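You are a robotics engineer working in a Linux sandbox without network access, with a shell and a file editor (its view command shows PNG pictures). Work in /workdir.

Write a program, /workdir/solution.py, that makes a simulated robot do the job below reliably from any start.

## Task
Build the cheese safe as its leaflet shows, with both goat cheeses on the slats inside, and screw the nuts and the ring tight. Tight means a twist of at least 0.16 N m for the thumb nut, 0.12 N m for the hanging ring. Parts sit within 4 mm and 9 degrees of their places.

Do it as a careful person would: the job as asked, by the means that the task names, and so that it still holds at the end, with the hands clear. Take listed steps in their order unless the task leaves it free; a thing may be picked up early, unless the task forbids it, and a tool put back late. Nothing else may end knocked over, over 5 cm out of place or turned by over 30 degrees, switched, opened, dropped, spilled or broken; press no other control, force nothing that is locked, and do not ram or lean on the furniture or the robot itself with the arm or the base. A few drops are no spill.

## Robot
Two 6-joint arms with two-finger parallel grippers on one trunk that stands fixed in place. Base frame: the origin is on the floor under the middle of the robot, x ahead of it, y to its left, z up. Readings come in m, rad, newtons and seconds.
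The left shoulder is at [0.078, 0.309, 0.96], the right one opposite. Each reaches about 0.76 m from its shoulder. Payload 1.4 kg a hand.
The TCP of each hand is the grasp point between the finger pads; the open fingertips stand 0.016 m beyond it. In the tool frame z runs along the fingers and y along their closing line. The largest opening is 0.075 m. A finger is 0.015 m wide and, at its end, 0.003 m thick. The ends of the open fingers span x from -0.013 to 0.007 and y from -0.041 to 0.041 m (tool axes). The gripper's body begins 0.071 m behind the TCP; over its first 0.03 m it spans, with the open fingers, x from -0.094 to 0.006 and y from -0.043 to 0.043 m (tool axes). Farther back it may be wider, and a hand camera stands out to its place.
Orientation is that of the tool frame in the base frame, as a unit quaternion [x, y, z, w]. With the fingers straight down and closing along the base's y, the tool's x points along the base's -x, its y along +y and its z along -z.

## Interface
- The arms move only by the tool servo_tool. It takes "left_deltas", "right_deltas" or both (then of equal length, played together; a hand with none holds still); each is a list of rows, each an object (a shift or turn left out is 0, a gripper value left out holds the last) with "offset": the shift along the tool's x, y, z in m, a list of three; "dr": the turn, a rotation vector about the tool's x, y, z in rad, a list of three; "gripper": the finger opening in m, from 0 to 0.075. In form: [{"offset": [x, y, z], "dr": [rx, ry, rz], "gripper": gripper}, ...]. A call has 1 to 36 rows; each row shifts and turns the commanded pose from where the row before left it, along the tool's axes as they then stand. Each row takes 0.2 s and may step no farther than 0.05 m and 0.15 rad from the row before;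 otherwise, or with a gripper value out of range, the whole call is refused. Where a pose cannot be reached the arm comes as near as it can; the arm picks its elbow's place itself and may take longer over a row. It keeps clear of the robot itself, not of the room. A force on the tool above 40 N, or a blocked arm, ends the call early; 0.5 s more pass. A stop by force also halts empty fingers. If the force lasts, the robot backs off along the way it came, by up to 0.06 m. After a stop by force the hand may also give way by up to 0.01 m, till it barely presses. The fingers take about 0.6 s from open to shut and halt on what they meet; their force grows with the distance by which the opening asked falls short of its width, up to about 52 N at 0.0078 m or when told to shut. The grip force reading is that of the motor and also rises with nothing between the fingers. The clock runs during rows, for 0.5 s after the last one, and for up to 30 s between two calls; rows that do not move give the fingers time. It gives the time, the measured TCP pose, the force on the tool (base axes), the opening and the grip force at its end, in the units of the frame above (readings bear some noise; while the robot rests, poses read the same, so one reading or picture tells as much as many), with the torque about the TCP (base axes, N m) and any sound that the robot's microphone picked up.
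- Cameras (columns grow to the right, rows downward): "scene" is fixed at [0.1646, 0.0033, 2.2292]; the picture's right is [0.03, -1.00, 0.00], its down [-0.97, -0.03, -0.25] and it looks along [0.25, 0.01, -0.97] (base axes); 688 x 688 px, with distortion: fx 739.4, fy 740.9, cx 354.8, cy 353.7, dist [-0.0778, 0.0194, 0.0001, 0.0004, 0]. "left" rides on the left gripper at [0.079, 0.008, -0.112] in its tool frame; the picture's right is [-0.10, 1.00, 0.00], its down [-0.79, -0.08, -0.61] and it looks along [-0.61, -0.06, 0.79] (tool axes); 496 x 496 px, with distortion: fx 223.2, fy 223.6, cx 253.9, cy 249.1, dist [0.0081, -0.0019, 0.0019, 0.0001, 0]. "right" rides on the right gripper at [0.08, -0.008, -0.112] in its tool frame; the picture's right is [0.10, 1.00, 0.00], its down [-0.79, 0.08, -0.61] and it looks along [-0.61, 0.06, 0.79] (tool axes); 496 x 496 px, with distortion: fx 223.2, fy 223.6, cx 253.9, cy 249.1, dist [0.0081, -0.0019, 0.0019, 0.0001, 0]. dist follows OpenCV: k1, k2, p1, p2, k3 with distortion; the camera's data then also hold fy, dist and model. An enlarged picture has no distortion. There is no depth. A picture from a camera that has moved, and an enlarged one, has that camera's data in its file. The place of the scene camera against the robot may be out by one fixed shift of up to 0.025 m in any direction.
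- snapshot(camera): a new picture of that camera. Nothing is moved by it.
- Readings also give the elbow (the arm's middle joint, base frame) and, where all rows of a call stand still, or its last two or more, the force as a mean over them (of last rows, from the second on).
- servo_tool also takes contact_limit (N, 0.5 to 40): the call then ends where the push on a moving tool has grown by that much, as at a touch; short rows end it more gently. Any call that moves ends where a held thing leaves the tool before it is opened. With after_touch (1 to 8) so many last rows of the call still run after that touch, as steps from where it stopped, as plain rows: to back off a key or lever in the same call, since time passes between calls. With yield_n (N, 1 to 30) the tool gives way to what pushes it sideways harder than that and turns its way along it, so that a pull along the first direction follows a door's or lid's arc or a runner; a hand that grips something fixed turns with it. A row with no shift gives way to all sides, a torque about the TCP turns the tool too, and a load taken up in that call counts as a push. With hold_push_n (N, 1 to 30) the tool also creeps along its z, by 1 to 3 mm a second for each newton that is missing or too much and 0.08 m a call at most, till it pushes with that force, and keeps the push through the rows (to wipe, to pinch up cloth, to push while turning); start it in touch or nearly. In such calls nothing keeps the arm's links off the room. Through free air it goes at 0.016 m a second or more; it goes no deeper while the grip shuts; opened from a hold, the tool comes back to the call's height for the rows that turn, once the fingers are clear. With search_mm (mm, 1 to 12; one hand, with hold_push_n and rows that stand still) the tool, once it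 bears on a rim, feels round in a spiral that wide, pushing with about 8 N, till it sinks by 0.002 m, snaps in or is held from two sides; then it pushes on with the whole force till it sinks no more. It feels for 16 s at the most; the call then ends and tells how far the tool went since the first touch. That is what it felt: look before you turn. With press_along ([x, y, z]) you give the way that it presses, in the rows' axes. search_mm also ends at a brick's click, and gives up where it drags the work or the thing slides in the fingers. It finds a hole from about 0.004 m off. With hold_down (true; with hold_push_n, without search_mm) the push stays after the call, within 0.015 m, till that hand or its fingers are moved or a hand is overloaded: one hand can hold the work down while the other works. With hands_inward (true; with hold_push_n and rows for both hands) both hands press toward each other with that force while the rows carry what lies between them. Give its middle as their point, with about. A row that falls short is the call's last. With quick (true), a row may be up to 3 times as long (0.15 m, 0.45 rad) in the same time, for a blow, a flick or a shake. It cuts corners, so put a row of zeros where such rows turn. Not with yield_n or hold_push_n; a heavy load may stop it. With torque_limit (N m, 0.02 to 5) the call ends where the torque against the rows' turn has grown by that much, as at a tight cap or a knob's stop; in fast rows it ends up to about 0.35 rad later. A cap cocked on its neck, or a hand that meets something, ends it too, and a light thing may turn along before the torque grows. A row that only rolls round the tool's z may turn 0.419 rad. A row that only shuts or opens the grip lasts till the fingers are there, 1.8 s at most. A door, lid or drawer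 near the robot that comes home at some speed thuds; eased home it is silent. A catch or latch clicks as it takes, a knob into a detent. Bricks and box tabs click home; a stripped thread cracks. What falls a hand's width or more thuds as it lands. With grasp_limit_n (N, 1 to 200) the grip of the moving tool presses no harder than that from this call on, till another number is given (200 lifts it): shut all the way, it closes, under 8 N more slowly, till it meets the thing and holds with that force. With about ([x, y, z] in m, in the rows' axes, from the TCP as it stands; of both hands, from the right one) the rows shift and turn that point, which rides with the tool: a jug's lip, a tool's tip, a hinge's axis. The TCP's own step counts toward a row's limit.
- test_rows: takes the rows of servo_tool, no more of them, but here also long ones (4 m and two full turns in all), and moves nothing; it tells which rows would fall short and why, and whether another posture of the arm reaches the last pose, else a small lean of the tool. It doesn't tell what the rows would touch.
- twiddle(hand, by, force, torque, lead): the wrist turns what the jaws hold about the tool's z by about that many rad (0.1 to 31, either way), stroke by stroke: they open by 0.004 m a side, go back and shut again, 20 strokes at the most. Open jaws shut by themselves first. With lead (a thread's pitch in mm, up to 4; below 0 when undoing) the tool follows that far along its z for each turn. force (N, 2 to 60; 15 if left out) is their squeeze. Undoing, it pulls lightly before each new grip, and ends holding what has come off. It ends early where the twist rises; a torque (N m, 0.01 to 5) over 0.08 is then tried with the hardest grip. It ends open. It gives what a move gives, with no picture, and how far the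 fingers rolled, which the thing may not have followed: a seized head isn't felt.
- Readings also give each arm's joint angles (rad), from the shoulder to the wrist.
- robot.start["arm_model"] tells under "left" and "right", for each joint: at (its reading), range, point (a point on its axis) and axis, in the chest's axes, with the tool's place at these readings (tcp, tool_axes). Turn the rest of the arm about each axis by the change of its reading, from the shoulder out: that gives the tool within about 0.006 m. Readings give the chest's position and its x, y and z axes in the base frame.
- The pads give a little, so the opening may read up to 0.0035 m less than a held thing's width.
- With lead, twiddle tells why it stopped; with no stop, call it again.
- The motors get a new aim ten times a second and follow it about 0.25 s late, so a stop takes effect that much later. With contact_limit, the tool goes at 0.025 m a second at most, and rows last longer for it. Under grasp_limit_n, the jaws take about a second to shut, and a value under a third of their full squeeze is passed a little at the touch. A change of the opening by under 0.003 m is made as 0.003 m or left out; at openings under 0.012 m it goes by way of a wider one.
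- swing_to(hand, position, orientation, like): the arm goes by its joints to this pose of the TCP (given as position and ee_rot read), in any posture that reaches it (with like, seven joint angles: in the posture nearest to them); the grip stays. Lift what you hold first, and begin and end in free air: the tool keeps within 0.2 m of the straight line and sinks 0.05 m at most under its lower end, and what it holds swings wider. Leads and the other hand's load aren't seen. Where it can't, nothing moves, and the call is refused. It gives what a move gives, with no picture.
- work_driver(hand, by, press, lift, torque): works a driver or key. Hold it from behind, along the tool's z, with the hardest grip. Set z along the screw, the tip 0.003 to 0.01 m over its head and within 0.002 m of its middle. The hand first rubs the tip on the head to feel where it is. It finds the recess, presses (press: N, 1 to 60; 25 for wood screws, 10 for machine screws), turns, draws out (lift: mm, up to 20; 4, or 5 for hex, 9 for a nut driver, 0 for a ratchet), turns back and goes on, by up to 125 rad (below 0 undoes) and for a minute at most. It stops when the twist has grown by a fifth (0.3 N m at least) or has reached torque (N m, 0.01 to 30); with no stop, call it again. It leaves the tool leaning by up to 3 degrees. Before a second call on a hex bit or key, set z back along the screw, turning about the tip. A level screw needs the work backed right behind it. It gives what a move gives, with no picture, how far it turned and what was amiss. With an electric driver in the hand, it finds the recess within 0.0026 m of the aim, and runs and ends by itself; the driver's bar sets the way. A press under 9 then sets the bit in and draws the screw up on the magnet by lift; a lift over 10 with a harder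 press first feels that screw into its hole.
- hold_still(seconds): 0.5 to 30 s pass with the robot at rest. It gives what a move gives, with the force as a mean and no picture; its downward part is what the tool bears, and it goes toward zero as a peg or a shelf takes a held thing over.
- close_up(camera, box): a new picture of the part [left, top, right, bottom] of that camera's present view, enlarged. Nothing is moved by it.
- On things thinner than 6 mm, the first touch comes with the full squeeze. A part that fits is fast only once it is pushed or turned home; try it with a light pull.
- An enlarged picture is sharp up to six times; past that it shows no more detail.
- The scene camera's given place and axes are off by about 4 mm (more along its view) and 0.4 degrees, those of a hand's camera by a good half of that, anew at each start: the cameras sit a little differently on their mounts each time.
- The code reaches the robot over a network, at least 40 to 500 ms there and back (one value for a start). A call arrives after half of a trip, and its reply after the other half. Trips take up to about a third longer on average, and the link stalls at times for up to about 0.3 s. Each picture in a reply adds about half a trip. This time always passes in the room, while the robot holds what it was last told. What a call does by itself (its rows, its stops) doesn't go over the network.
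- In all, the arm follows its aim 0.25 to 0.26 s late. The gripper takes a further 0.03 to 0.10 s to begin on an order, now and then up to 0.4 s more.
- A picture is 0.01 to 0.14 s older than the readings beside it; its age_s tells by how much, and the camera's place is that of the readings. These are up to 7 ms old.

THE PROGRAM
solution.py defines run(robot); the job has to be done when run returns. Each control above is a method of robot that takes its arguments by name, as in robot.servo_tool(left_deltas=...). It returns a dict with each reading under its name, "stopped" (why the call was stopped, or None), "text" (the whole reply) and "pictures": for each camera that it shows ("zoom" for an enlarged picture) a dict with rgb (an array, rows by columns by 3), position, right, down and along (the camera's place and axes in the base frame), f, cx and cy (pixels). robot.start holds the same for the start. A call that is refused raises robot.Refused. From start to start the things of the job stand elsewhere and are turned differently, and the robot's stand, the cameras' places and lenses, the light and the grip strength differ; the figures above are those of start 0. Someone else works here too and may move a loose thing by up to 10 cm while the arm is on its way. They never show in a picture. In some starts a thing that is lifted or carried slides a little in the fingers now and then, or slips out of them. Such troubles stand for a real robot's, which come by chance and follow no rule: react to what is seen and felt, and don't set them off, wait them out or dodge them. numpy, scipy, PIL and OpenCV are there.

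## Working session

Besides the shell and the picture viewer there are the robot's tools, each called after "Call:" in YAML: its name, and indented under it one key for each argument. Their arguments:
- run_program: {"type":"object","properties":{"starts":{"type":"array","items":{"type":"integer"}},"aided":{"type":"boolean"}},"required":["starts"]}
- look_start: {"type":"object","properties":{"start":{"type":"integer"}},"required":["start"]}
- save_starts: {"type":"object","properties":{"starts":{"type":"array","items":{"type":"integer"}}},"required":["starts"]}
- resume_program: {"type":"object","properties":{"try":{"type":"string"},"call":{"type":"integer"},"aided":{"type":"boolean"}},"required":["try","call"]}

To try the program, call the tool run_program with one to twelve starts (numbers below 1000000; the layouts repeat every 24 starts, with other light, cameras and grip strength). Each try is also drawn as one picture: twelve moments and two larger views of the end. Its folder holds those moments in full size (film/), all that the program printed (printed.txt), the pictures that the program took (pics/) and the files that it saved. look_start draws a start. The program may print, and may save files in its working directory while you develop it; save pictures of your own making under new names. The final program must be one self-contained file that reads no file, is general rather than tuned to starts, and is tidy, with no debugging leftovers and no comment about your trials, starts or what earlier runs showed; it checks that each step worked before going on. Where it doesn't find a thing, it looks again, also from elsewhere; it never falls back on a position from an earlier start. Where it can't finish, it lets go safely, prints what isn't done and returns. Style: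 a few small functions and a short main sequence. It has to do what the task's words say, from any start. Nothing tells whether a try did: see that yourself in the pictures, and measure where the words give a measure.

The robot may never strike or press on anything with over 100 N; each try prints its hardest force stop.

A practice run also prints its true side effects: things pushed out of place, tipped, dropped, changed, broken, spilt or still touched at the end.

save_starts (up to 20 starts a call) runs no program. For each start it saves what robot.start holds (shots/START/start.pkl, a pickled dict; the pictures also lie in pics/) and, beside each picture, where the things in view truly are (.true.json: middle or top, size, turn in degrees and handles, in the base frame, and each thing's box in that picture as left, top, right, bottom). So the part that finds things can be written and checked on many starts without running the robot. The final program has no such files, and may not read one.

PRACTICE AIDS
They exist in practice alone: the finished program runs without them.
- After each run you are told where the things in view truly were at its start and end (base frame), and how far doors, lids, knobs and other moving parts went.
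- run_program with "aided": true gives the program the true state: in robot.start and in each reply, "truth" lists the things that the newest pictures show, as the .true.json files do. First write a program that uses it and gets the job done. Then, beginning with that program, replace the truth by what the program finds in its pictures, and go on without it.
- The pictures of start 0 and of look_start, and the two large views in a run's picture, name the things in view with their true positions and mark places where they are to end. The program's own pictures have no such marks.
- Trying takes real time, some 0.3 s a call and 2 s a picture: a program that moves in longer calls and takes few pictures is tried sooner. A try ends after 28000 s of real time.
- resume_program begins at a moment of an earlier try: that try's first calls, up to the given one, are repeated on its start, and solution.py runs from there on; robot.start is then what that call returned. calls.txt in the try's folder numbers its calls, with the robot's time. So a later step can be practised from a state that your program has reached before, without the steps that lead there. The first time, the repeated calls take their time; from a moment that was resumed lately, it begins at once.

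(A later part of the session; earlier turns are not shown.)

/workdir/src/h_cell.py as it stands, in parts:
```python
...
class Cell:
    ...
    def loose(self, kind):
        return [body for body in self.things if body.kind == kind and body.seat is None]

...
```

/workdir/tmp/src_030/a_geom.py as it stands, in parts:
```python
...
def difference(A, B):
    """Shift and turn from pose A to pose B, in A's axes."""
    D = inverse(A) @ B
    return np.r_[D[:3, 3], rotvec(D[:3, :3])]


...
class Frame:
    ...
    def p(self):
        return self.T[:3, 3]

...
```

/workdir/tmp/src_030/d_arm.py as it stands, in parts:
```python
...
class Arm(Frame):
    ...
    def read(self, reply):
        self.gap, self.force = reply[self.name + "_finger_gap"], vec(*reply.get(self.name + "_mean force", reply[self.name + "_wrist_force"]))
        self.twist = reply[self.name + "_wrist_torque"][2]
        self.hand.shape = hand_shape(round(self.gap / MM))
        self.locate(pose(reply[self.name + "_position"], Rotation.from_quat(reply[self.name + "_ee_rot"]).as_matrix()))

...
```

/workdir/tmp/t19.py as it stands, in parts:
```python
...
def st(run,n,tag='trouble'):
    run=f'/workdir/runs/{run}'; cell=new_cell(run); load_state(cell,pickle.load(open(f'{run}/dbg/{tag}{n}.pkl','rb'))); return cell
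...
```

Call:
run_program:
  starts: [143,139,140,142,128,130,133,129]

```text
start 143: the program ran to its end; ended at 3118 s after 1354 calls; force stops 0; side effects: none; picture: runs/032_start143/film.png
truly, at the start (base frame, m): grooved post middle [0.538, -0.658, 0.79], turned -108.0 degrees; gauze panel middle [0.47, -0.395, 0.793], turned 0.0 degrees; oak slat middle [0.233, 0.267, 0.746], turned 31.0 degrees; grooved post middle [0.283, -0.341, 0.79], turned 95.0 degrees; gauze panel middle [0.47, -0.445, 0.793], turned 0.0 degrees; oak slat middle [0.252, 0.13, 0.746], turned -97.0 degrees; grooved post middle [0.255, -0.249, 0.79], turned -176.0 degrees; gauze panel middle [0.47, -0.495, 0.793], turned 0.0 degrees; oak slat middle [0.28, -0.073, 0.746], turned -101.0 degrees; grooved post middle [0.253, -0.398, 0.79], turned 52.0 degrees; gauze panel middle [0.47, -0.545, 0.793], turned 0.0 degrees; oak slat middle [0.309, 0.038, 0.746], turned 12.0 degrees; small goat cheese middle [0.351, 0.253, 0.757], turned -84.0 degrees; small goat cheese middle [0.573, -0.143, 0.757], turned -96.0 degrees; cheese safe roof middle [0.485, 0.064, 0.758], turned -107.0 degrees; thumb nut middle [0.172, -0.053, 0.747], turned 49.0 degrees
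truly, at the end (base frame, m): grooved post middle [0.344, -0.122, 0.81], turned -90.0 degrees; gauze panel middle [0.419, -0.279, 0.809], turned -1.0 degrees; oak slat middle [0.421, -0.152, 0.772], turned -90.0 degrees; grooved post middle [0.5, -0.125, 0.81], turned 179.0 degrees; gauze panel middle [0.421, -0.123, 0.809], turned -1.0 degrees; oak slat middle [0.42, -0.251, 0.772], turned 89.0 degrees; grooved post middle [0.497, -0.281, 0.81], turned 88.0 degrees; gauze panel middle [0.342, -0.202, 0.809], turned 89.0 degrees; oak slat middle [0.421, -0.185, 0.772], turned -90.0 degrees; grooved post middle [0.342, -0.278, 0.81], turned 1.0 degrees; gauze panel middle [0.498, -0.204, 0.809], turned 90.0 degrees; oak slat middle [0.422, -0.219, 0.772], turned -91.0 degrees; small goat cheese middle [0.417, -0.235, 0.795], turned 111.0 degrees; small goat cheese middle [0.419, -0.169, 0.795], turned 134.0 degrees; cheese safe roof middle [0.42, -0.201, 0.878], turned -91.0 degrees; thumb nut middle [0.499, -0.125, 0.879], turned -65.0 degrees
323 t703 r1124 trouble Failed('the cheese does not go in')
354 t790 r1339 trouble Failed('no free way for the left arm')
594 t1208 r1862 trouble Failed('the panel has turned too far between the fingers')
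781 t1537 r2237 trouble Failed('the nut is not where it should be')
1353 t3112 r3544 end DONE

start 139: the program ran to its end; ended at 2695 s after 1279 calls; force stops 0; side effects: none; picture: runs/032_start139/film.png
truly, at the start (base frame, m): grooved post middle [0.502, -0.182, 0.79], turned 156.0 degrees; gauze panel middle [0.67, -0.195, 0.793], turned 0.0 degrees; oak slat middle [0.438, 0.485, 0.746], turned -39.0 degrees; grooved post middle [0.47, 0.015, 0.79], turned -20.0 degrees; gauze panel middle [0.67, -0.245, 0.793], turned 0.0 degrees; oak slat middle [0.691, 0.437, 0.746], turned 65.0 degrees; grooved post middle [0.499, -0.32, 0.79], turned 151.0 degrees; gauze panel middle [0.67, -0.295, 0.793], turned 0.0 degrees; oak slat middle [0.51, 0.188, 0.746], turned 9.0 degrees; grooved post middle [0.567, -0.357, 0.79], turned 150.0 degrees; gauze panel middle [0.67, -0.345, 0.793], turned 0.0 degrees; oak slat middle [0.503, 0.338, 0.746], turned -70.0 degrees; small goat cheese middle [0.444, 0.209, 0.757], turned -84.0 degrees; small goat cheese middle [0.427, 0.114, 0.757], turned -90.0 degrees; cheese safe roof middle [0.684, 0.242, 0.758], turned -85.0 degrees; thumb nut middle [0.395, 0.013, 0.747], turned -107.0 degrees
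truly, at the end (base frame, m): grooved post middle [0.381, 0.077, 0.81], turned -89.0 degrees; oak slat middle [0.461, -0.018, 0.772], turned -90.0 degrees; grooved post middle [0.537, 0.078, 0.81], turned 178.0 degrees; oak slat middle [0.461, -0.05, 0.772], turned 91.0 degrees; grooved post middle [0.537, -0.078, 0.81], turned 91.0 degrees; gauze panel middle [0.46, -0.078, 0.809], turned -1.0 degrees; oak slat middle [0.458, 0.049, 0.772], turned 90.0 degrees; grooved post middle [0.382, -0.078, 0.81], turned 2.0 degrees; gauze panel middle [0.458, 0.079, 0.809], turned 0.0 degrees; oak slat middle [0.461, 0.017, 0.772], turned -89.0 degrees; small goat cheese middle [0.457, 0.032, 0.795], turned -117.0 degrees; small goat cheese middle [0.46, -0.033, 0.795], turned -99.0 degrees; cheese safe roof middle [0.461, 0.001, 0.878], turned -90.0 degrees; thumb nut middle [0.538, -0.078, 0.879], turned -53.0 degrees; thumb nut middle [0.381, 0.077, 0.879], turned 3.0 degrees; thumb nut middle [0.382, -0.079, 0.879], turned 145.0 degrees
1278 t2688 r2866 end DONE

start 140: the program ran to its end; ended at 2905 s after 1202 calls; force stops 1, the hardest at 40 N; side effects: none; picture: runs/032_start140/film.png
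truly, at the start (base frame, m): grooved post middle [0.349, -0.393, 0.79], turned -136.0 degrees; gauze panel middle [0.62, -0.345, 0.793], turned 0.0 degrees; oak slat middle [0.681, 0.263, 0.746], turned -142.0 degrees; grooved post middle [0.489, -0.518, 0.79], turned -36.0 degrees; gauze panel middle [0.62, -0.395, 0.793], turned 0.0 degrees; oak slat middle [0.384, 0.261, 0.746], turned -79.0 degrees; grooved post middle [0.673, -0.287, 0.79], turned 145.0 degrees; gauze panel middle [0.62, -0.445, 0.793], turned 0.0 degrees; oak slat middle [0.412, 0.328, 0.746], turned 80.0 degrees; grooved post middle [0.36, -0.328, 0.79], turned -44.0 degrees; gauze panel middle [0.62, -0.495, 0.793], turned 0.0 degrees; oak slat middle [0.485, 0.032, 0.746], turned 166.0 degrees; small goat cheese middle [0.402, 0.069, 0.757], turned 3.0 degrees; small goat cheese middle [0.421, -0.091, 0.757], turned -19.0 degrees; cheese safe roof middle [0.62, 0.091, 0.758], turned -91.0 degrees; thumb nut middle [0.362, -0.208, 0.747], turned -45.0 degrees
truly, at the end (base frame, m): grooved post middle [0.496, -0.075, 0.81], turned 174.0 degrees; gauze panel middle [0.405, -0.223, 0.809], turned -5.0 degrees; oak slat middle [0.408, -0.195, 0.772], turned -95.0 degrees; grooved post middle [0.483, -0.23, 0.81], turned 84.0 degrees; gauze panel middle [0.417, -0.068, 0.809], turned -5.0 degrees; oak slat middle [0.414, -0.095, 0.772], turned -94.0 degrees; grooved post middle [0.341, -0.061, 0.81], turned -95.0 degrees; gauze panel middle [0.334, -0.138, 0.809], turned 86.0 degrees; oak slat middle [0.412, -0.129, 0.772], turned 85.0 degrees; grooved post middle [0.329, -0.216, 0.81], turned -2.0 degrees; gauze panel middle [0.489, -0.153, 0.809], turned 85.0 degrees; oak slat middle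 [0.411, -0.163, 0.772], turned 86.0 degrees; small goat cheese middle [0.411, -0.114, 0.795], turned 3.0 degrees; small goat cheese middle [0.408, -0.178, 0.795], turned -37.0 degrees; cheese safe roof middle [0.412, -0.145, 0.878], turned -94.0 degrees; thumb nut middle [0.484, -0.229, 0.879], turned -173.0 degrees
185 t367 r358 trouble Failed('the left arm does not reach that far')
209 t397 r397 trouble Failed('the left arm does not reach that far')
233 t433 r451 trouble Failed('the left arm does not reach that far')
262 t477 r534 trouble Failed('the left arm was stopped: stopped in row 3 (left hand): the force on the tool passed its limit at 40
1201 t2899 r2930 end DONE

start 142: the program ran to its end; ended at 2654 s after 1231 calls; force stops 0; side effects: none; picture: runs/032_start142/film.png
truly, at the start (base frame, m): grooved post middle [0.361, -0.206, 0.79], turned 28.0 degrees; gauze panel middle [0.62, -0.345, 0.793], turned 0.0 degrees; oak slat middle [0.585, 0.312, 0.746], turned -68.0 degrees; grooved post middle [0.508, -0.446, 0.79], turned 98.0 degrees; gauze panel middle [0.62, -0.395, 0.793], turned 0.0 degrees; oak slat middle [0.46, 0.232, 0.746], turned -17.0 degrees; grooved post middle [0.401, -0.399, 0.79], turned -58.0 degrees; gauze panel middle [0.62, -0.445, 0.793], turned 0.0 degrees; oak slat middle [0.359, 0.336, 0.746], turned -167.0 degrees; grooved post middle [0.375, -0.339, 0.79], turned -45.0 degrees; gauze panel middle [0.62, -0.495, 0.793], turned 0.0 degrees; oak slat middle [0.398, 0.129, 0.746], turned -113.0 degrees; small goat cheese middle [0.451, 0.025, 0.757], turned -98.0 degrees; small goat cheese middle [0.363, 0.001, 0.757], turned -119.0 degrees; cheese safe roof middle [0.602, 0.132, 0.758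], turned -91.0 degrees; thumb nut middle [0.614, -0.005, 0.747], turned -179.0 degrees
truly, at the end (base frame, m): grooved post middle [0.333, -0.073, 0.81], turned -89.0 degrees; gauze panel middle [0.412, -0.074, 0.809], turned 1.0 degrees; oak slat middle [0.412, -0.134, 0.772], turned -89.0 degrees; oak slat middle [0.414, -0.168, 0.772], turned -90.0 degrees; grooved post middle [0.334, -0.228, 0.81], turned 1.0 degrees; oak slat middle [0.413, -0.2, 0.772], turned -89.0 degrees; grooved post middle [0.489, -0.072, 0.81], turned 180.0 degrees; oak slat middle [0.41, -0.101, 0.772], turned -90.0 degrees; small goat cheese middle [0.412, -0.182, 0.795], turned -144.0 degrees; small goat cheese middle [0.411, -0.118, 0.795], turned 54.0 degrees; cheese safe roof middle [0.411, -0.149, 0.878], turned -89.0 degrees; thumb nut middle [0.333, -0.073, 0.879], turned -164.0 degrees; thumb nut middle [0.491, -0.228, 0.879], turned -28.0 degrees; thumb nut middle [0.489, -0.072, 0.879], turned -99.0 degrees; thumb nut middle [0.335, -0.229, 0.879], turned -146.0 degrees; hanging ring middle [0.412, -0.149, 0.914], turned 23.0 degrees
468 t832 r1131 trouble Failed('the panel has turned too far between the fingers')
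1230 t2648 r2888 end DONE

start 128: the program ran to its end; ended at 2727 s after 1131 calls; force stops 0; side effects: none; picture: runs/032_start128/film.png
truly, at the start (base frame, m): grooved post middle [0.624, -0.188, 0.79], turned 175.0 degrees; gauze panel middle [0.62, -0.245, 0.793], turned 0.0 degrees; oak slat middle [0.357, 0.279, 0.746], turned 11.0 degrees; grooved post middle [0.5, -0.492, 0.79], turned 69.0 degrees; gauze panel middle [0.62, -0.295, 0.793], turned 0.0 degrees; oak slat middle [0.439, 0.467, 0.746], turned 97.0 degrees; grooved post middle [0.398, -0.162, 0.79], turned -144.0 degrees; gauze panel middle [0.62, -0.345, 0.793], turned 0.0 degrees; oak slat middle [0.502, 0.333, 0.746], turned -84.0 degrees; grooved post middle [0.387, -0.232, 0.79], turned 153.0 degrees; gauze panel middle [0.62, -0.395, 0.793], turned 0.0 degrees; oak slat middle [0.461, 0.392, 0.746], turned -111.0 degrees; small goat cheese middle [0.432, 0.229, 0.757], turned -156.0 degrees; small goat cheese middle [0.405, 0.028, 0.757], turned -111.0 degrees; cheese safe roof middle [0.592, 0.2, 0.758], turned -85.0 degrees; thumb nut middle [0.351, 0.184, 0.747], turned 164.0 degrees
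truly, at the end (base frame, m): gauze panel middle [0.32, -0.05, 0.809], turned 89.0 degrees; oak slat middle [0.397, -0.068, 0.772], turned 90.0 degrees; grooved post middle [0.475, -0.129, 0.81], turned 91.0 degrees; gauze panel middle [0.396, -0.128, 0.809], turned -1.0 degrees; oak slat middle [0.397, -0.101, 0.772], turned 90.0 degrees; grooved post middle [0.319, -0.127, 0.81], turned 0.0 degrees; gauze panel middle [0.4, 0.028, 0.809], turned 0.0 degrees; oak slat middle [0.398, -0.001, 0.772], turned -90.0 degrees; grooved post middle [0.32, 0.027, 0.81], turned -90.0 degrees; gauze panel middle [0.475, -0.052, 0.809], turned 89.0 degrees; oak slat middle [0.398, -0.034, 0.772], turned -90.0 degrees; small goat cheese middle [0.397, -0.017, 0.795], turned 2.0 degrees; small goat cheese middle [0.395, -0.083, 0.795], turned -63.0 degrees; cheese safe roof middle [0.397, -0.049, 0.878], turned -90.0 degrees; thumb nut middle [0.475, -0.129, 0.879], turned 179.0 degrees; thumb nut middle [0.319, -0.128, 0.879], turned 64.0 degrees
1130 t2719 r2694 end DONE

start 130: the program ran to its end; ended at 2571 s after 1178 calls; force stops 0; side effects: none; picture: runs/032_start130/film.png
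truly, at the start (base frame, m): grooved post middle [0.429, -0.253, 0.79], turned 71.0 degrees; gauze panel middle [0.62, -0.295, 0.793], turned 0.0 degrees; oak slat middle [0.425, 0.367, 0.746], turned 117.0 degrees; grooved post middle [0.388, -0.154, 0.79], turned 91.0 degrees; gauze panel middle [0.62, -0.345, 0.793], turned 0.0 degrees; oak slat middle [0.634, 0.326, 0.746], turned -122.0 degrees; grooved post middle [0.57, -0.261, 0.79], turned 22.0 degrees; gauze panel middle [0.62, -0.395, 0.793], turned 0.0 degrees; oak slat middle [0.423, 0.297, 0.746], turned -84.0 degrees; grooved post middle [0.456, -0.454, 0.79], turned 137.0 degrees; gauze panel middle [0.62, -0.445, 0.793], turned 0.0 degrees; oak slat middle [0.421, 0.219, 0.746], turned -80.0 degrees; small goat cheese middle [0.415, 0.118, 0.757], turned -66.0 degrees; small goat cheese middle [0.428, 0.017, 0.757], turned -92.0 degrees; cheese safe roof middle [0.605, 0.131, 0.758], turned -95.0 degrees; thumb nut middle [0.434, -0.093, 0.747], turned -77.0 degrees
truly, at the end (base frame, m): grooved post middle [0.335, -0.175, 0.81], turned 0.0 degrees; gauze panel middle [0.412, -0.178, 0.809], turned -2.0 degrees; oak slat middle [0.417, -0.083, 0.772], turned 88.0 degrees; grooved post middle [0.49, -0.18, 0.81], turned 89.0 degrees; gauze panel middle [0.417, -0.023, 0.809], turned -2.0 degrees; grooved post middle [0.34, -0.019, 0.81], turned -94.0 degrees; gauze panel middle [0.338, -0.096, 0.809], turned 88.0 degrees; oak slat middle [0.414, -0.117, 0.772], turned -92.0 degrees; grooved post middle [0.496, -0.025, 0.81], turned 179.0 degrees; gauze panel middle [0.493, -0.103, 0.809], turned 88.0 degrees; oak slat middle [0.417, -0.05, 0.772], turned -92.0 degrees; small goat cheese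 middle [0.417, -0.069, 0.795], turned -58.0 degrees; small goat cheese middle [0.412, -0.132, 0.795], turned -43.0 degrees; cheese safe roof middle [0.417, -0.099, 0.878], turned -92.0 degrees; thumb nut middle [0.496, -0.024, 0.879], turned -165.0 degrees; thumb nut middle [0.491, -0.18, 0.879], turned -163.0 degrees
1177 t2565 r2668 end DONE

start 133: the program ran to its end; ended at 2877 s after 1132 calls; force stops 0; side effects: none; picture: runs/032_start133/film.png
truly, at the start (base frame, m): grooved post middle [0.43, -0.359, 0.79], turned -86.0 degrees; gauze panel middle [0.62, -0.245, 0.793], turned 0.0 degrees; oak slat middle [0.39, 0.494, 0.746], turned 42.0 degrees; grooved post middle [0.497, -0.326, 0.79], turned -170.0 degrees; gauze panel middle [0.62, -0.295, 0.793], turned 0.0 degrees; oak slat middle [0.435, 0.355, 0.746], turned -63.0 degrees; grooved post middle [0.724, -0.187, 0.79], turned 176.0 degrees; gauze panel middle [0.62, -0.345, 0.793], turned 0.0 degrees; oak slat middle [0.525, 0.378, 0.746], turned -171.0 degrees; grooved post middle [0.59, -0.493, 0.79], turned 52.0 degrees; gauze panel middle [0.62, -0.395, 0.793], turned 0.0 degrees; oak slat middle [0.357, 0.245, 0.746], turned -2.0 degrees; small goat cheese middle [0.417, 0.179, 0.757], turned 167.0 degrees; small goat cheese middle [0.373, -0.052, 0.757], turned 85.0 degrees; cheese safe roof middle [0.597, 0.177, 0.758], turned 0.0 degrees; thumb nut middle [0.418, 0.037, 0.747], turned 156.0 degrees
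truly, at the end (base frame, m): grooved post middle [0.332, -0.125, 0.81], turned -2.0 degrees; gauze panel middle [0.49, -0.051, 0.809], turned 88.0 degrees; oak slat middle [0.413, 0.0, 0.772], turned 88.0 degrees; grooved post middle [0.493, 0.025, 0.81], turned 178.0 degrees; gauze panel middle [0.409, -0.126, 0.809], turned -2.0 degrees; oak slat middle [0.41, -0.033, 0.772], turned -92.0 degrees; grooved post middle [0.338, 0.031, 0.81], turned -93.0 degrees; gauze panel middle [0.416, 0.028, 0.809], turned -2.0 degrees; oak slat middle [0.41, -0.1, 0.772], turned 88.0 degrees; gauze panel middle [0.334, -0.048, 0.809], turned 88.0 degrees; oak slat middle [0.411, -0.067, 0.772], turned 88.0 degrees; small goat cheese middle [0.414, -0.017, 0.795], turned 144.0 degrees; small goat cheese middle [0.41, -0.08, 0.795], turned 74.0 degrees; cheese safe roof middle [0.413, -0.049, 0.878], turned -2.0 degrees; thumb nut middle [0.487, -0.13, 0.879], turned 153.0 degrees; thumb nut middle [0.337, 0.031, 0.879], turned -103.0 degrees
46 t101 r125 trouble Failed('the cheese has slipped out')
1131 t2871 r2998 end DONE

start 129: the program ran to its end; ended at 2608 s after 1191 calls; force stops 1, the hardest at 40 N; side effects: none; picture: runs/032_start129/film.png
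truly, at the start (base frame, m): grooved post middle [0.5, -0.369, 0.79], turned 24.0 degrees; gauze panel middle [0.62, -0.295, 0.793], turned 0.0 degrees; oak slat middle [0.515, 0.329, 0.746], turned -82.0 degrees; grooved post middle [0.454, -0.436, 0.79], turned 146.0 degrees; gauze panel middle [0.62, -0.345, 0.793], turned 0.0 degrees; oak slat middle [0.451, 0.24, 0.746], turned -101.0 degrees; grooved post middle [0.494, 0.035, 0.79], turned 174.0 degrees; gauze panel middle [0.62, -0.395, 0.793], turned 0.0 degrees; oak slat middle [0.419, 0.395, 0.746], turned -114.0 degrees; grooved post middle [0.501, -0.523, 0.79], turned -98.0 degrees; gauze panel middle [0.62, -0.445, 0.793], turned 0.0 degrees; oak slat middle [0.445, 0.195, 0.746], turned -91.0 degrees; small goat cheese middle [0.486, 0.12, 0.757], turned 158.0 degrees; small goat cheese middle [0.527, -0.246, 0.757], turned 179.0 degrees; cheese safe roof middle [0.651, 0.176, 0.758], turned 176.0 degrees; thumb nut middle [0.368, -0.229, 0.747], turned -116.0 degrees
truly, at the end (base frame, m): grooved post middle [0.494, -0.091, 0.81], turned 87.0 degrees; gauze panel middle [0.417, -0.089, 0.809], turned -1.0 degrees; oak slat middle [0.418, -0.029, 0.772], turned -90.0 degrees; grooved post middle [0.341, 0.066, 0.81], turned -90.0 degrees; gauze panel middle [0.419, 0.064, 0.809], turned -1.0 degrees; oak slat middle [0.417, 0.004, 0.772], turned -91.0 degrees; grooved post middle [0.496, 0.064, 0.81], turned -180.0 degrees; gauze panel middle [0.496, -0.014, 0.809], turned 90.0 degrees; oak slat middle [0.418, 0.038, 0.772], turned -90.0 degrees; gauze panel middle [0.34, -0.012, 0.809], turned 89.0 degrees; oak slat middle [0.417, -0.063, 0.772], turned -91.0 degrees; small goat cheese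 middle [0.418, 0.019, 0.795], turned -44.0 degrees; small goat cheese middle [0.417, -0.045, 0.795], turned 166.0 degrees; cheese safe roof middle [0.417, -0.011, 0.878], turned 179.0 degrees; thumb nut middle [0.494, -0.091, 0.879], turned -139.0 degrees; thumb nut middle [0.338, -0.089, 0.879], turned -149.0 degrees
74 t158 r189 trouble Failed('no way to get at a nut')
101 t180 r249 trouble Failed('no way to get at a nut')
122 t180 r311 trouble Failed('no way to get at a nut')
264 t469 r687 trouble Failed('the left arm does not reach that far')
309 t545 r849 trouble Failed('the left arm does not reach that far')
1156 t2502 r2760 trouble Failed('the left arm was stopped: stopped in row 3 (left hand): the force on the tool passed its limit at
1166 t2533 r2781 trouble Failed('the left arm does not reach that far')
1191 t2572 r2866 end CRASH RuntimeError('dev abort')
```

```bash
cd /workdir; awk '$1>=1120' runs/032_start129/log.txt | cut -c1-260 | grep -v "look s " | head -90
```

```text
1120 t2388 r2670 sent r1 F[0 1 0] g23.5 
1121 t2396 r2679 sent r36 F[2 2 0] g23.0 
1121 t2396 r2679 stroke nut 10 231 twist 0.02 height 2.16 turns 5.06 
1122 t2404 r2682 sent r38 F[2 1 0] g37.1 
1123 t2406 r2683 sent r38 F[-1 -1  0] g37.1 
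1124 t2406 r2683 look r nut 1.66 base 1.62
1124 t2406 r2683 line up [-0.1  0.5 -0.4 -0.3 -0.5 -0.4]
1125 t2407 r2685 sent r1 F[0 0 0] g22.6 
1126 t2415 r2694 sent r58 F[2 1 1] g22.4 
1127 t2420 r2700 sent r58 F[3 2 1] g22.4 
1127 t2420 r2700 stroke nut 200 231 twist 0.02 height 1.67 turns 5.71 
1128 t2428 r2703 sent r38 F[2 3 0] g36.6 
1129 t2430 r2703 sent r38 F[1 2 0] g36.6 
1130 t2430 r2704 look r nut 1.69 base 1.66
1130 t2430 r2704 line up [-0.1  0.5 -0.7 -0.1 -0.3 -0.1]
1131 t2431 r2705 sent r1 F[0 0 0] g22.8 
1132 t2440 r2716 sent r58 F[6 4 0] g22.8 
1133 t2445 r2722 sent r58 F[-3  0  0] g22.6 stopped in row 14 (right hand): the torque grew by the amount asked; the commanded pose is now the measured one
1133 t2445 r2722 stroke nut 200 201 twist -0.04 height 1.29 turns 6.26 stopped in row 14 (right hand)
1134 t2453 r2725 sent r32 F[1 2 0] g36.6 
1135 t2453 r2726 look r nut 1.71 base 1.63
1135 t2453 r2726 line up [ 0.6 -0.2 -0.6 -0.1 -0.6  0.2]
1136 t2454 r2727 sent r1 F[-1 -1  0] g22.4 
1137 t2457 r2730 sent r58 F[1 2 1] g22.4 stopped in row 7 (right hand): the torque grew by the amount asked; the commanded pose is now the measured one
1137 t2457 r2730 stroke nut 200 18.5 twist -0.03 height 1.36 turns 6.32 stopped in row 7 (right hand):
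1138 t2459 r2731 sent r6 F[2 3 0] g37.6 
1139 t2459 r2732 look r nut 1.62 base 1.63
1139 t2459 r2732 line up [ 0.2 -0.  -1.2  0.3  0.1  0.4]
1140 t2461 r2733 sent r1 F[0 0 0] g22.4 
1141 t2462 r2734 sent r58 F[1 2 1] g22.4 stopped in row 3 (right hand): the torque grew by the amount asked; the commanded pose is now the measured one
1141 t2462 r2734 stroke nut 200 2.12 twist -0.12 height 1.26 turns 6.32 stopped in row 3 (right hand):
1142 t2464 r2735 sent r4 F[1 2 0] g37.4 
1143 t2464 r2736 look r nut 1.72 base 1.62
1143 t2464 r2736 line up [ 0.5  0.3 -0.7  0.3  0.2  0.2]
1144 t2466 r2738 sent r1 F[0 0 0] g22.6 
1145 t2470 r2741 sent r13 F[-3 -3 -1] g23.0 
1145 t2470 r2741 stroke nut 40 28.9 twist 0.21 height 1.09 turns 6.4 
1146 t2471 r2742 sent r1 F[1 1 0] g34.8 
1147 t2472 r2743 sent r4 F[ 0  0 -1] g34.8 
1147 t2472 r2743 step build ['nut']
1147 t2472 r2750 leg nut left True 7 pitch 53 52
1148 t2487 r2753 sent r34 F[ 0  0 -1] g34.8 
1149 t2495 r2755 sent l38 F[-6  2  1] g38.9 
1150 t2496 r2756 sent l38 F[-4  1  0] g38.9 
1151 t2496 r2756 look l nut 1.54
1151 t2496 r2757 look l nut 1.43
1151 t2496 r2757 look l nut 1.12
1151 t2496 r2757 way round 1.54 1.12
1151 t2496 r2757 line up [-1.8  5.1 -2.3 -0.3 -0.1  0.5]
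1152 t2498 r2757 sent l3 F[-7  2  1] g38.9 
1153 t2498 r2758 look l nut 1.42
1153 t2498 r2758 look l nut 1.11
1153 t2498 r2758 way round 1.42 1.11
1153 t2498 r2758 line up [ 1.6  2.4 -0.8  0.4  0.2  0.7]
1154 t2500 r2758 sent l5 F[-6  1  1] g38.9 
1155 t2500 r2759 look l nut 1.24
1155 t2500 r2760 look l nut 1.28
1155 t2500 r2760 look l nut 1.08
1155 t2500 r2760 way round 1.24 1.08
1155 t2500 r2760 line up [ 2.5  1.3 -0.5 -0.4  0.1 -0.6]
1156 t2502 r2760 sent l3 F[-18   5   4] g38.9 stopped in row 3 (left hand): the force on the tool passed its limit at 40 N (the readings are from after the stop); the commanded pose is now the measured one
1156 t2502 r2760 trouble Failed('the left arm was stopped: stopped in row 3 (left hand): the force on the tool passed its limit at 40 N (the readings are from after the stop); the commanded pose is now the measured one')
1157 t2504 r2761 sent l1 F[-7  2  1] g50.8 
1158 t2506 r2761 sent l8 F[ 8 -2 -1] g50.8 
1159 t2514 r2763 sent l38 F[0 3 2] g50.8 
1160 t2515 r2764 sent l38 F[0 2 1] g50.8 
1163 t2515 r2776 leg nut left True 9.3 pitch 53 52
1164 t2532 r2780 sent l38 F[-6  1  3] g38.9 
1165 t2533 r2780 sent l38 F[-7  2  1] g38.9 
1166 t2533 r2781 look l nut 0.75
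1166 t2533 r2781 look l nut 1.50
1166 t2533 r2781 shifted nut
1166 t2533 r2781 look l nut 1.16
1166 t2533 r2781 way round 1.5 1.16
1166 t2533 r2781 line up [-2.7  4.5  4.8  0.1  0.4  0. ]
1166 t2533 r2781 trouble Failed('the left arm does not reach that far')
1167 t2542 r2784 sent l38 F[-1  2  4] g38.9 
1168 t2543 r2784 sent l38 F[0 1 2] g38.9 
1170 t2543 r2791 shifted nut
1171 t2543 r2800 leg nut left True 10.9 pitch 53 52
1172 t2561 r2804 sent l38 F[-6  2  2] g38.9 
1173 t2562 r2804 sent l38 F[-10   3   1] g38.9 
1174 t2562 r2805 look l nut 0.74
1174 t2562 r2805 look l nut 1.48
1174 t2562 r2805 shifted nut
1174 t2562 r2805 look l nut 1.16
1174 t2562 r2805 way round 1.48 1.16
1174 t2562 r2805 line up [-6.9  7.7  3.5 -0.4 -0.4  0.2]
1174 t2562 r2805 trouble Failed('the left arm does not reach that far')
1175 t2571 r2808 sent l38 F[0 1 1] g38.9 
```

View /workdir/runs/032_start129/film.png

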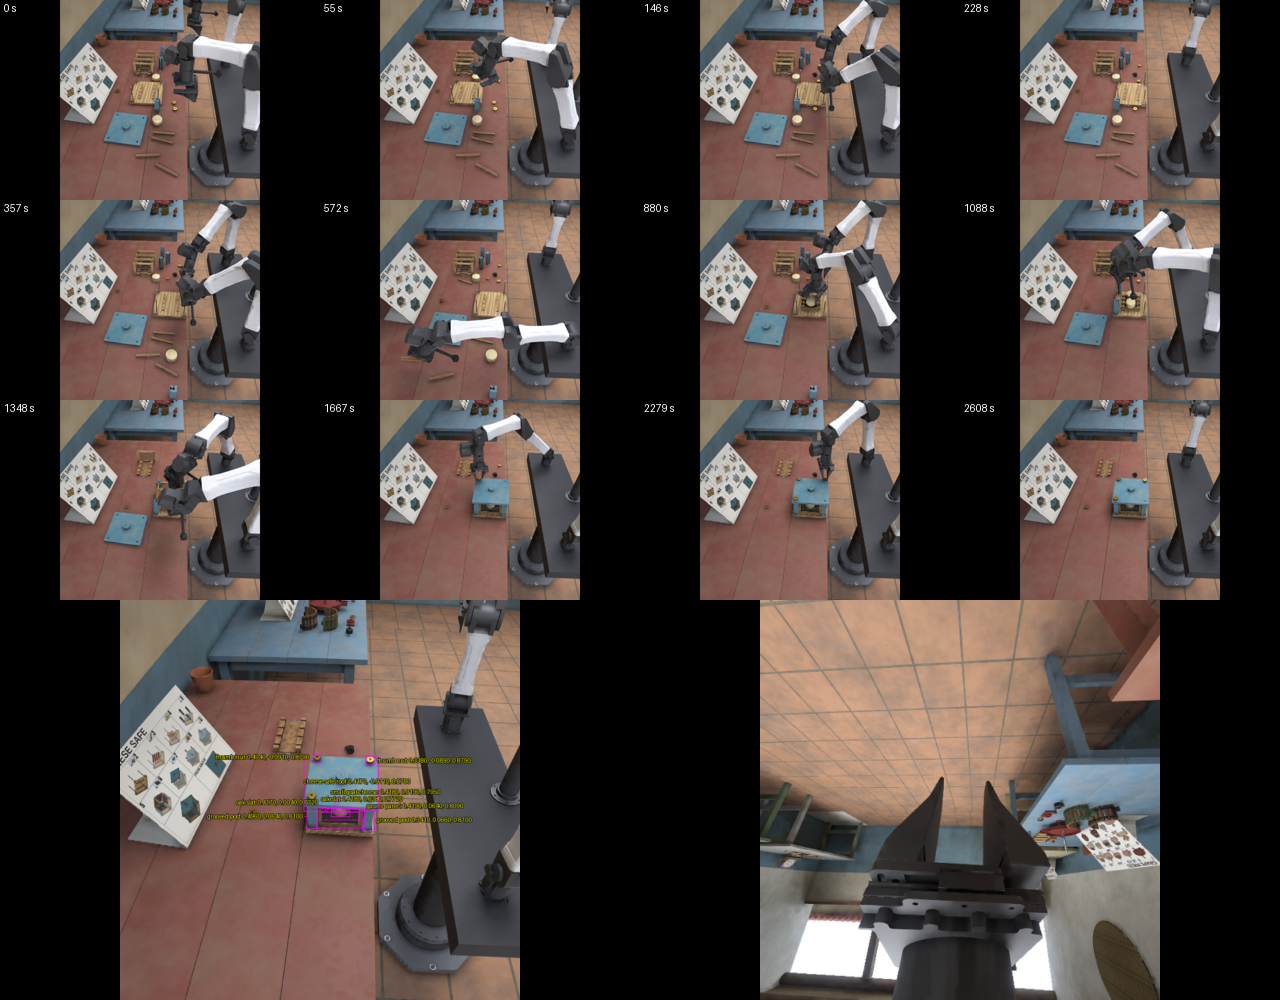

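```bash
cd /workdir; awk '$1<=345' runs/032_start129/log.txt | cut -c1-200 | grep -v " look \| confirm \| find \|way round\|relocated" | grep -v "sent" | sed -n 1,140p
```

```text
36 t85 r117 step first_survey ['slat']
36 t85 r117 step surveyed []
36 t85 r118 leg nut right False 1.5 pitch 0 0
38 t93 r122 line up [-0.3 -2.9 -2.   0.4  0.1 -1.8]
40 t95 r124 shifted nut
40 t95 r124 line up [ 0.9  0.8  0.7 -0.1 -0.1  0.4]
50 t115 r139 step bring_base ['slat']
52 t123 r146 shifted base
52 t123 r146 line up [-0.1 -4.8 -1.5  0.7 -0.3 -0.2]
54 t126 r149 line up [-1.7 -1.2 -2.1  0.  -0.2 -0. ]
56 t128 r151 line up [ 1.8 -1.1  1.1  0.1  0.  -0.2]
58 t130 r154 line up [ 0.9 -0.9 -0.1  0.1  0.  -0.1]
60 t137 r158 line up [ 1.6 -1.   1.6 -0.6 -0.2 -0.7]
62 t140 r160 line up [ 0.3 -0.6  0.9 -0.   0.1  0.1]
67 t146 r170 dragged [ 6.7  0.2  0.8  0.  -0.7 -0.3]
71 t150 r177 dragged [ 2.6  0.3  0.2  0.  -0.2 -0.2]
74 t158 r179 step bring_base ['slat']
74 t158 r179 step bring_base ['slat']
74 t158 r189 trouble Failed('no way to get at a nut')
91 t180 r215 shifted nut
93 t180 r219 shifted nut
98 t180 r229 shifted panel
99 t180 r231 shifted panel
100 t180 r235 shifted panel
101 t180 r249 trouble Failed('no way to get at a nut')
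107 t180 r265 shifted cheese
110 t180 r272 shifted slat
122 t180 r311 trouble Failed('no way to get at a nut')
128 t180 r328 shifted cheese
143 t180 r365 leg cheese left False 0.9 pitch 0 0
145 t252 r369 line up [ 1.2 -0.8  1.8 -0.   0.  -0.1]
147 t254 r371 line up [ 1.  -0.3  0.1  0.3 -0.1 -0. ]
156 t268 r379 step bring_base ['slat']
156 t268 r380 leg post left False 0.1 pitch 23 22
158 t273 r383 line up [-0.9  1.9 -0.9 -0.3  0.1 -0. ]
160 t275 r385 shifted post
160 t275 r385 line up [-0.9  0.2  1.2 -0.2  0.1 -0.1]
169 t290 r397 step bring_base ['slat']
169 t290 r401 leg nut right False 1.6 pitch 0 0
172 t304 r407 shifted nut
172 t304 r407 line up [-2.  -1.2  1.1  0.1  0.2 -0.2]
174 t307 r409 shifted nut
174 t307 r410 line up [-0.3  0.4  1.9  0.1  0.2 -0.4]
176 t309 r411 line up [-0.3  0.2 -0.9  0.2  0.1 -0.2]
185 t328 r430 shifted nut
185 t328 r430 step bring_base ['slat']
187 t336 r437 line up [-0.7 -1.6 -0.5  0.1 -0.4 -0.1]
189 t339 r442 line up [-0.4 -0.8  0.1  0.2 -0.  -0.2]
191 t346 r446 line up [ 0.3 -0.7 -1.1 -0.3 -0.4 -0.2]
193 t348 r449 line up [-0.1 -0.8 -0.5  0.3 -0.2  0. ]
198 t353 r459 dragged [ 2.9 -2.  -0.   0.   0.1  0.7]
201 t361 r462 step bring_base ['slat']
201 t361 r462 step bring_base ['slat']
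201 t361 r471 leg slat right True 24.2 pitch 52 52
204 t373 r476 line up [-0.6 -4.1  3.1  0.5  0.   0. ]
206 t375 r478 line up [-2.1 -2.7  1.7  0.3 -0.   0.1]
208 t377 r482 line up [ 0.5 -1.5  2.1  0.2  0.  -0.1]
210 t380 r485 line up [-0.3 -0.9  1.   0.2  0.1 -0.1]
215 t389 r524 line up [ 3.3  1.3 -3.8 -0.   0.6  0.5]
218 t402 r533 line up [ 1.5  0.8 -2.  -0.  -0.5  0.1]
221 t404 r537 line up [ 0.3  0.5 -1.4  0.  -0.2  0.1]
224 t413 r542 held leg slat right 2.1 False 0
237 t429 r570 shifted post
253 t429 r621 step fetch_awkward ['slat']
253 t429 r632 leg slat left True 15.1 pitch 37 38
255 t457 r637 shifted slat
255 t457 r637 line up [2.1 2.7 0.4 0.7 0.4 0.6]
257 t460 r640 line up [-0.8  0.1 -0.   0.  -0.2  0.2]
264 t469 r687 line up [-6.3 -2.4  1.4 -0.1  0.8  1. ]
264 t469 r687 trouble Failed('the left arm does not reach that far')
273 t496 r736 shifted post
274 t496 r738 shifted cheese
275 t496 r740 shifted slat
285 t496 r769 shifted panel
291 t519 r781 held leg slat left 2 False 0
298 t528 r800 leg slat left True 17.4 pitch 38 38
300 t535 r804 line up [-1.6 -0.8 -1.4  0.1  0.3  0.4]
302 t537 r807 line up [ 0.2 -0.8  0.   0.2  0.1  0.1]
309 t545 r849 line up [ 2.4  1.2 -3.  -0.5  2.1  0.4]
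309 t545 r849 trouble Failed('the left arm does not reach that far')
319 t572 r890 shifted cheese
335 t592 r934 held leg slat left 1.3 False 0
342 t608 r964 leg slat right True 18.8 pitch 45 45
345 t625 r971 line up [ 0.1  1.2  1.3  0.1 -0.4 -0.1]
```

```bash
cd /workdir; awk '$1>=150 && $1<=300' runs/032_start140/log.txt | cut -c1-200 | grep -v " look s \| confirm \| find \|way round\|relocated" | sed -n 1,140p
```

```text
150 t302 r307 look r+l slat 1.60 base 1.50
150 t302 r307 line up [-0.8  0.9  0.3 -0.1  0.4 -0. ]
151 t307 r309 sent r16 F[-1  0  2] g10.6 
153 t307 r312 look r+l slat 1.60 base 1.47
153 t307 r312 lowered slat -0.001 [ 1.  -0.6  0.7 -0.5 -0.1  0.1] [-0.8 -0.2  1.9]
154 t310 r312 sent r1 F[-1  0  1] g22.6 
155 t312 r313 sent r4 F[ 1  1 -2] g22.6 
156 t312 r314 look r slat 1.75 base 1.57
156 t312 r314 seated slat [ 0.9 -0.9 -0.1 -0.1  0.2  0.3]
156 t312 r314 step build ['slat']
156 t312 r314 leg slat left True 2.1 pitch 23 23
157 t318 r316 sent r26 F[ 0  0 -2] g22.6 
158 t322 r317 sent l12 F[ 2  0 -1] g26.8 
159 t322 r318 look l slat 1.73
159 t322 r318 line up [-1.1 -0.4  0.4 -0.4 -0.   0.4]
160 t324 r318 sent l6 F[0 1 2] g26.8 
161 t324 r320 look l slat 1.47
161 t324 r320 look l slat 1.46
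161 t324 r320 line up [ 0.3 -0.6  0.3  0.2  0.1  0.2]
162 t326 r321 sent l2 F[2 0 0] g10.6 
163 t328 r322 sent l5 F[ 1  0 -2] g10.6 
164 t334 r327 sent l24 F[-3  4  0] g10.6 
165 t339 r329 sent r20 F[-2  1  0] g22.6 
167 t339 r331 look l+r slat 1.50 base 1.47
167 t339 r332 look l+r slat 1.15 base 1.46
167 t339 r332 line up [ 0.1  1.  -0.4 -0.5  0.3  0.6]
168 t343 r334 sent l3 F[0 1 1] g10.6 
170 t343 r336 look l+r slat 1.65 base 1.48
170 t343 r336 line up [ 1.1  1.5 -1.  -0.4  0.1  0.2]
171 t346 r337 sent l3 F[-2  3  0] g10.6 
173 t346 r339 look l+r slat 1.53 base 1.46
173 t346 r339 line up [ 0.3  1.2  1.2 -0.2  0.2 -0. ]
174 t348 r340 sent l3 F[-2  2  0] g10.6 
176 t348 r342 look l+r slat 1.54 base 1.46
176 t348 r342 line up [ 0.1 -0.2  0.  -0.1 -0.   0.1]
177 t353 r344 sent l16 F[-1  2  2] g10.6 
179 t353 r347 look l+r slat 1.58 base 1.43
179 t353 r347 lowered slat -0.001 [0.4 0.  0.6 0.3 0.  0.1] [-1.2  1.6  1.6]
180 t356 r348 sent l1 F[0 0 0] g22.6 
181 t357 r349 sent l4 F[-1  2  0] g22.6 
182 t357 r350 look l slat 1.71 base 1.55
182 t357 r350 seated slat [ 0.2  0.  -0.4  0.2 -0.1  0.2]
182 t357 r350 step build ['slat']
182 t357 r350 leg slat left True 5.3 pitch 45 45
183 t363 r354 sent r20 F[-1 -2  1] g22.6 
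184 t367 r356 sent l18 F[-5  0  1] g26.8 
185 t367 r357 look l slat 0.39
185 t367 r358 look l slat 1.66
185 t367 r358 shifted slat
185 t367 r358 line up [-0.3  7.3  4.2  0.2 -0.2 -0.1]
185 t367 r358 trouble Failed('the left arm does not reach that far')
186 t375 r360 sent l31 F[-1  2  2] g26.8 
196 t375 r375 shifted slat
204 t375 r388 shifted panel
207 t375 r394 leg slat left True 7.5 pitch 45 45
208 t397 r396 sent l31 F[-7 -1  1] g26.8 
209 t397 r397 look l slat 0.33
209 t397 r397 look l slat 1.75
209 t397 r397 shifted slat
209 t397 r397 line up [-2.1  7.2  3.5  0.  -0.4  0.2]
209 t397 r397 trouble Failed('the left arm does not reach that far')
210 t405 r399 sent l31 F[0 2 2] g26.8 
220 t405 r420 shifted slat
223 t405 r427 shifted nut
231 t405 r446 leg slat left True 9.4 pitch 45 45
232 t433 r449 sent l31 F[-8 -1  0] g26.8 
233 t433 r450 look l slat 0.43
233 t433 r451 look l slat 1.75
233 t433 r451 shifted slat
233 t433 r451 line up [-0.3  5.2  4.3  0.3 -0.4 -0.2]
233 t433 r451 trouble Failed('the left arm does not reach that far')
234 t441 r453 sent l31 F[0 2 2] g26.8 
244 t441 r485 shifted slat
248 t441 r500 shifted nut
255 t441 r525 leg slat left True 11.4 pitch 45 45
256 t470 r527 sent l31 F[-8 -1  1] g26.8 
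257 t470 r527 look l slat 1.51
257 t470 r528 look l slat 1.72
257 t470 r528 shifted slat
257 t470 r528 line up [-1.3  5.2  2.5 -0.2  0.   0.1]
258 t472 r529 sent l3 F[-7 -1  0] g26.8 
259 t472 r530 look l slat 1.63
259 t472 r530 line up [-1.   2.7  0.2 -0.3  0.1  0.2]
260 t474 r531 sent l4 F[-5 -1  1] g26.8 
261 t474 r532 look l slat 1.24
261 t474 r534 look l slat 1.53
261 t474 r534 shifted slat
261 t474 r534 line up [-1.2 -0.6  3.4  0.4  0.2 -0.2]
262 t477 r534 sent l3 F[-15   1   8] g26.8 stopped in row 3 (left hand): the force on the tool passed its limit at 40 N (the readings are from after the stop); the commanded pose is now the measured o
262 t477 r534 trouble Failed('the left arm was stopped: stopped in row 3 (left hand): the force on the tool passed its limit at 40 N (the readings are from after the stop); the commanded pose is now t
263 t478 r535 sent l1 F[-8  0  1] g38.8 
264 t481 r535 sent l8 F[ 7  1 -1] g38.8 
265 t488 r537 sent l31 F[-1  1  1] g38.8 
275 t488 r563 shifted slat
286 t488 r603 leg slat left False 6.7 pitch 38 38
287 t516 r605 sent l29 F[-7 -2  0] g26.8 
288 t516 r608 look l slat 1.38
288 t516 r610 look l slat 1.66
288 t516 r610 shifted slat
288 t516 r610 line up [-1.1 -2.2  0.5  0.5  0.2 -0.6]
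289 t518 r613 sent l4 F[2 0 0] g26.8 
290 t518 r614 look l slat 1.37
290 t518 r616 look l slat 1.43
290 t518 r616 line up [-1.6 -1.2  0.8  0.4  0.   0.1]
291 t521 r616 sent l3 F[-7  0  1] g26.8 
292 t521 r617 look l slat 1.49
292 t521 r617 line up [ 0.8 -2.1  2.4  0.3  0.1 -0.2]
293 t522 r618 sent l3 F[2 1 0] g26.8 
294 t524 r619 sent l2 F[0 0 0] g10.6 
295 t526 r620 sent l5 F[-3  0 -1] g10.6 
296 t532 r622 sent l26 F[ 2 -2 -1] g10.6 
298 t532 r625 look l+s slat 1.50
298 t532 r627 look l+s slat 1.50
299 t535 r628 sent l6 F[0 1 1] g10.6 
300 t536 r629 sent l1 F[0 0 1] g22.6 
```

```bash
cd /workdir; export OMP_NUM_THREADS=1 OPENBLAS_NUM_THREADS=1; cat > tmp/t39.py <<'E'
exec(open('/workdir/tmp/t19.py').read().split("if __name__")[0])
np.set_printoptions(precision=2,suppress=True)
for n,tag in ((182,'step'),(185,'trouble'),(209,'trouble'),(233,'trouble'),(262,'trouble')):
    cell=st('032_start140',n,tag); s=max(cell.loose('slat'),key=lambda b:b.p[0]); a=cell.arms[0]
    print(n,(s.p*1e3).round(1),'roof',(cell.loose('roof')[0].p*1e3).round(1),'rack',(cell.loose('rack')[0].p*1e3).round(1),'q',a.q,'read',a.read_q, 'lag',difference(a.aim,a.reading)[:3]*1e3)
for n,tag in ((36,'step'),(253,'step'),(1147,'step'),(1156,'trouble'),(1166,'trouble'),(1174,'trouble')):
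    cell=st('032_start129',n,tag); s=max(cell.loose('nut'),key=lambda b:b.p[0]); a=cell.arms[0]
    print(n,(s.p*1e3).round(1),'rack',(cell.loose('rack')[0].p*1e3).round(1),'q',a.q,'read',a.read_q, 'lag',difference(a.aim,a.reading)[:3]*1e3)
print([j['range'] for j in cell.robot.start['arm_model']['left']['joints']] if 'joints' in cell.robot.start['arm_model']['left'] else cell.robot.start['arm_model']['left'])
E
python3 tmp/t39.py;  awk '$1>=342 && $1<=420' runs/032_start129/log.txt | cut -c1-200 | grep -v " look \| confirm \| find \|way round\|relocated" | grep -v "sent" | sed -n 1,40p
```

```text
182 [669.3 281.8 739.8] roof [613.4 107.7 739.9] rack [ 630.2 -404.3  739.7] q [-0.91  1.19  0.62  1.09 -0.32 -0.87] read [-0.96  1.17  0.65  1.01 -0.34 -0.93] lag [0.03 0.06 0.76]
185 [678.5 282.  739.8] roof [613.4 107.6 739.9] rack [ 630.2 -404.3  739.7] q [0.06 1.34 0.49 0.78 0.61 0.78] read [0.03 1.32 0.52 0.71 0.59 0.73] lag [-1.03  0.97 -0.19]
209 [678.  282.6 739.8] roof [613.5 107.4 740. ] rack [ 630.1 -404.5  739.7] q [0.06 1.33 0.51 0.77 0.61 0.78] read [0.03 1.32 0.53 0.69 0.6  0.72] lag [-0.87  1.5  -1.24]
233 [677.1 282.9 739.9] roof [613.5 107.3 740. ] rack [ 630.1 -404.6  739.7] q [0.07 1.32 0.53 0.76 0.61 0.78] read [0.03 1.31 0.55 0.68 0.59 0.73] lag [-1.14  1.85 -1.42]
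262 [676.3 278.7 739.1] roof [613.7 107.1 740. ] rack [ 630.1 -404.8  739.7] q [0.08 1.44 0.47 0.66 0.68 0.78] read [0.05 1.42 0.49 0.58 0.67 0.72] lag [ 0. -0.  0.]
36 [771.4 -96.8 739.9] rack [ 625.1 -358.7  740. ] q [ 1.71 -0.1   1.53  1.21  0.   -0.01] read [ 1.7  -0.1   1.54  1.14  0.03 -0.01] lag [-0.82 -0.24 -0.01]
253 [724.9  -6.8 739.5] rack [ 628.9 -355.1  740. ] q [ 1.69 -0.1   1.54  1.21 -0.   -0.  ] read [ 1.67 -0.11  1.56  1.14  0.02 -0.01] lag [-1.2  -1.97 -1.03]
1147 [682.9  44.2 739.3] rack [ 630.1 -353.1  739.8] q [ 1.71 -0.1   1.55  1.2   0.01  0.01] read [ 1.68 -0.11  1.56  1.14  0.03 -0.  ] lag [0.53 1.3  0.24]
1156 [682.9  44.2 739.3] rack [ 630.1 -353.1  739.8] q [-0.28  1.51  0.42  0.45  0.58  0.52] read [-0.3   1.5   0.43  0.39  0.6   0.51] lag [ 0. -0.  0.]
1166 [691.9  42.2 739.4] rack [ 630.1 -353.1  739.8] q [-0.27  1.44  0.4   0.52  0.57  0.51] read [-0.3   1.42  0.42  0.46  0.59  0.49] lag [-2.51  2.01 -0.2 ]
1174 [692.7  42.4 739.6] rack [ 630.1 -353.1  739.8] q [-0.28  1.44  0.4   0.54  0.56  0.51] read [-0.3   1.43  0.41  0.47  0.59  0.49] lag [0.26 0.32 0.55]
{'at': [0.52465, 0.24906, 0.0, 1.46835, 1.41948, 1.56661, 0.5229], 'range': [[-2.58309, 3.01942], [-1.53589, 2.05949], [0.0, 0.0], [0.03491, 3.05433], [-1.53589, 1.53589], [0.03491, 3.10669], [-2.05949, 2.05949]], 'point': [[0.06, 0.3, -0.0409], [0.0773, 0.29, 0.0], [0.0773, 0.29, 0.0], [0.1336, 0.2574, 0.2558], [0.351, 0.1316, 0.2794], [0.3855, 0.1116, 0.2056], [0.3514, 0.1312, 0.1701]], 'axis': [[0.0, 0.0, -1.0], [0.5009, 0.8655, 0.0], [0.0, 0.0, 0.0], [0.5009, 0.8655, 0.0], [0.5009, 0.8655, 0.0], [0.8655, -0.5009, 0.0047], [-0.002, 0.0059, 1.0]], 'slides': [False, False, False, False, False, False, False], 'tcp': [0.3077, 0.1305, 0.039], 'tool_axes': [[-1.0, 0.0018, -0.002], [0.0018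, 1.0, -0.0059], [0.002, -0.0059, -1.0]]}
342 t608 r964 leg slat right True 18.8 pitch 45 45
345 t625 r971 line up [ 0.1  1.2  1.3  0.1 -0.4 -0.1]
347 t628 r974 line up [ 0.9 -0.9  1.2  0.1  0.1 -0. ]
352 t635 r982 shifted nut
352 t635 r982 line up [ 0.6 -0.9 -3.5  0.3 -0.  -0.2]
355 t639 r986 line up [ 0.5  0.4 -0.2  0.1 -0.  -0.1]
358 t646 r989 held leg slat right 1.1 False 0
373 t662 r1016 shifted slat
375 t662 r1019 shifted slat
384 t662 r1040 shifted panel
385 t662 r1043 shifted panel
387 t662 r1047 step fetch_awkward ['slat']
387 t662 r1050 step fetch_awkward ['slat']
387 t662 r1050 step laid out [414.1  -0.3 740.4]
387 t662 r1052 leg slat left True 1.6 pitch 0 0
389 t688 r1055 line up [ 3.   0.6  1.7 -0.2  0.6  0.4]
391 t690 r1057 line up [ 1.  -0.1  0.9 -0.1 -0.   0. ]
397 t704 r1068 line up [2.4 2.9 1.1 0.4 0.  0.2]
400 t708 r1071 line up [-0.4  0.9  0.3  0.4 -0.1  0.3]
403 t713 r1075 lowered slat -0.001 [ 0.4  0.2  0.2  0.5  0.1 -0.3] [ 3.  -2.5  3.3]
406 t716 r1076 seated slat [ 0.5  0.1 -0.   0.2  0.1  0.1]
406 t716 r1076 step build ['slat']
406 t716 r1077 leg slat left True 1.7 pitch 15 15
409 t727 r1081 line up [2.4 1.9 2.5 0.1 0.5 0.2]
411 t730 r1082 line up [ 0.7  1.8 -0.  -0.2 -0.   0. ]
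413 t732 r1084 line up [ 0.   0.9 -0.5 -0.1 -0.  -0.1]
419 t747 r1099 line up [ 0.1 -2.5  2.9 -0.4 -0.3  0.4]
```

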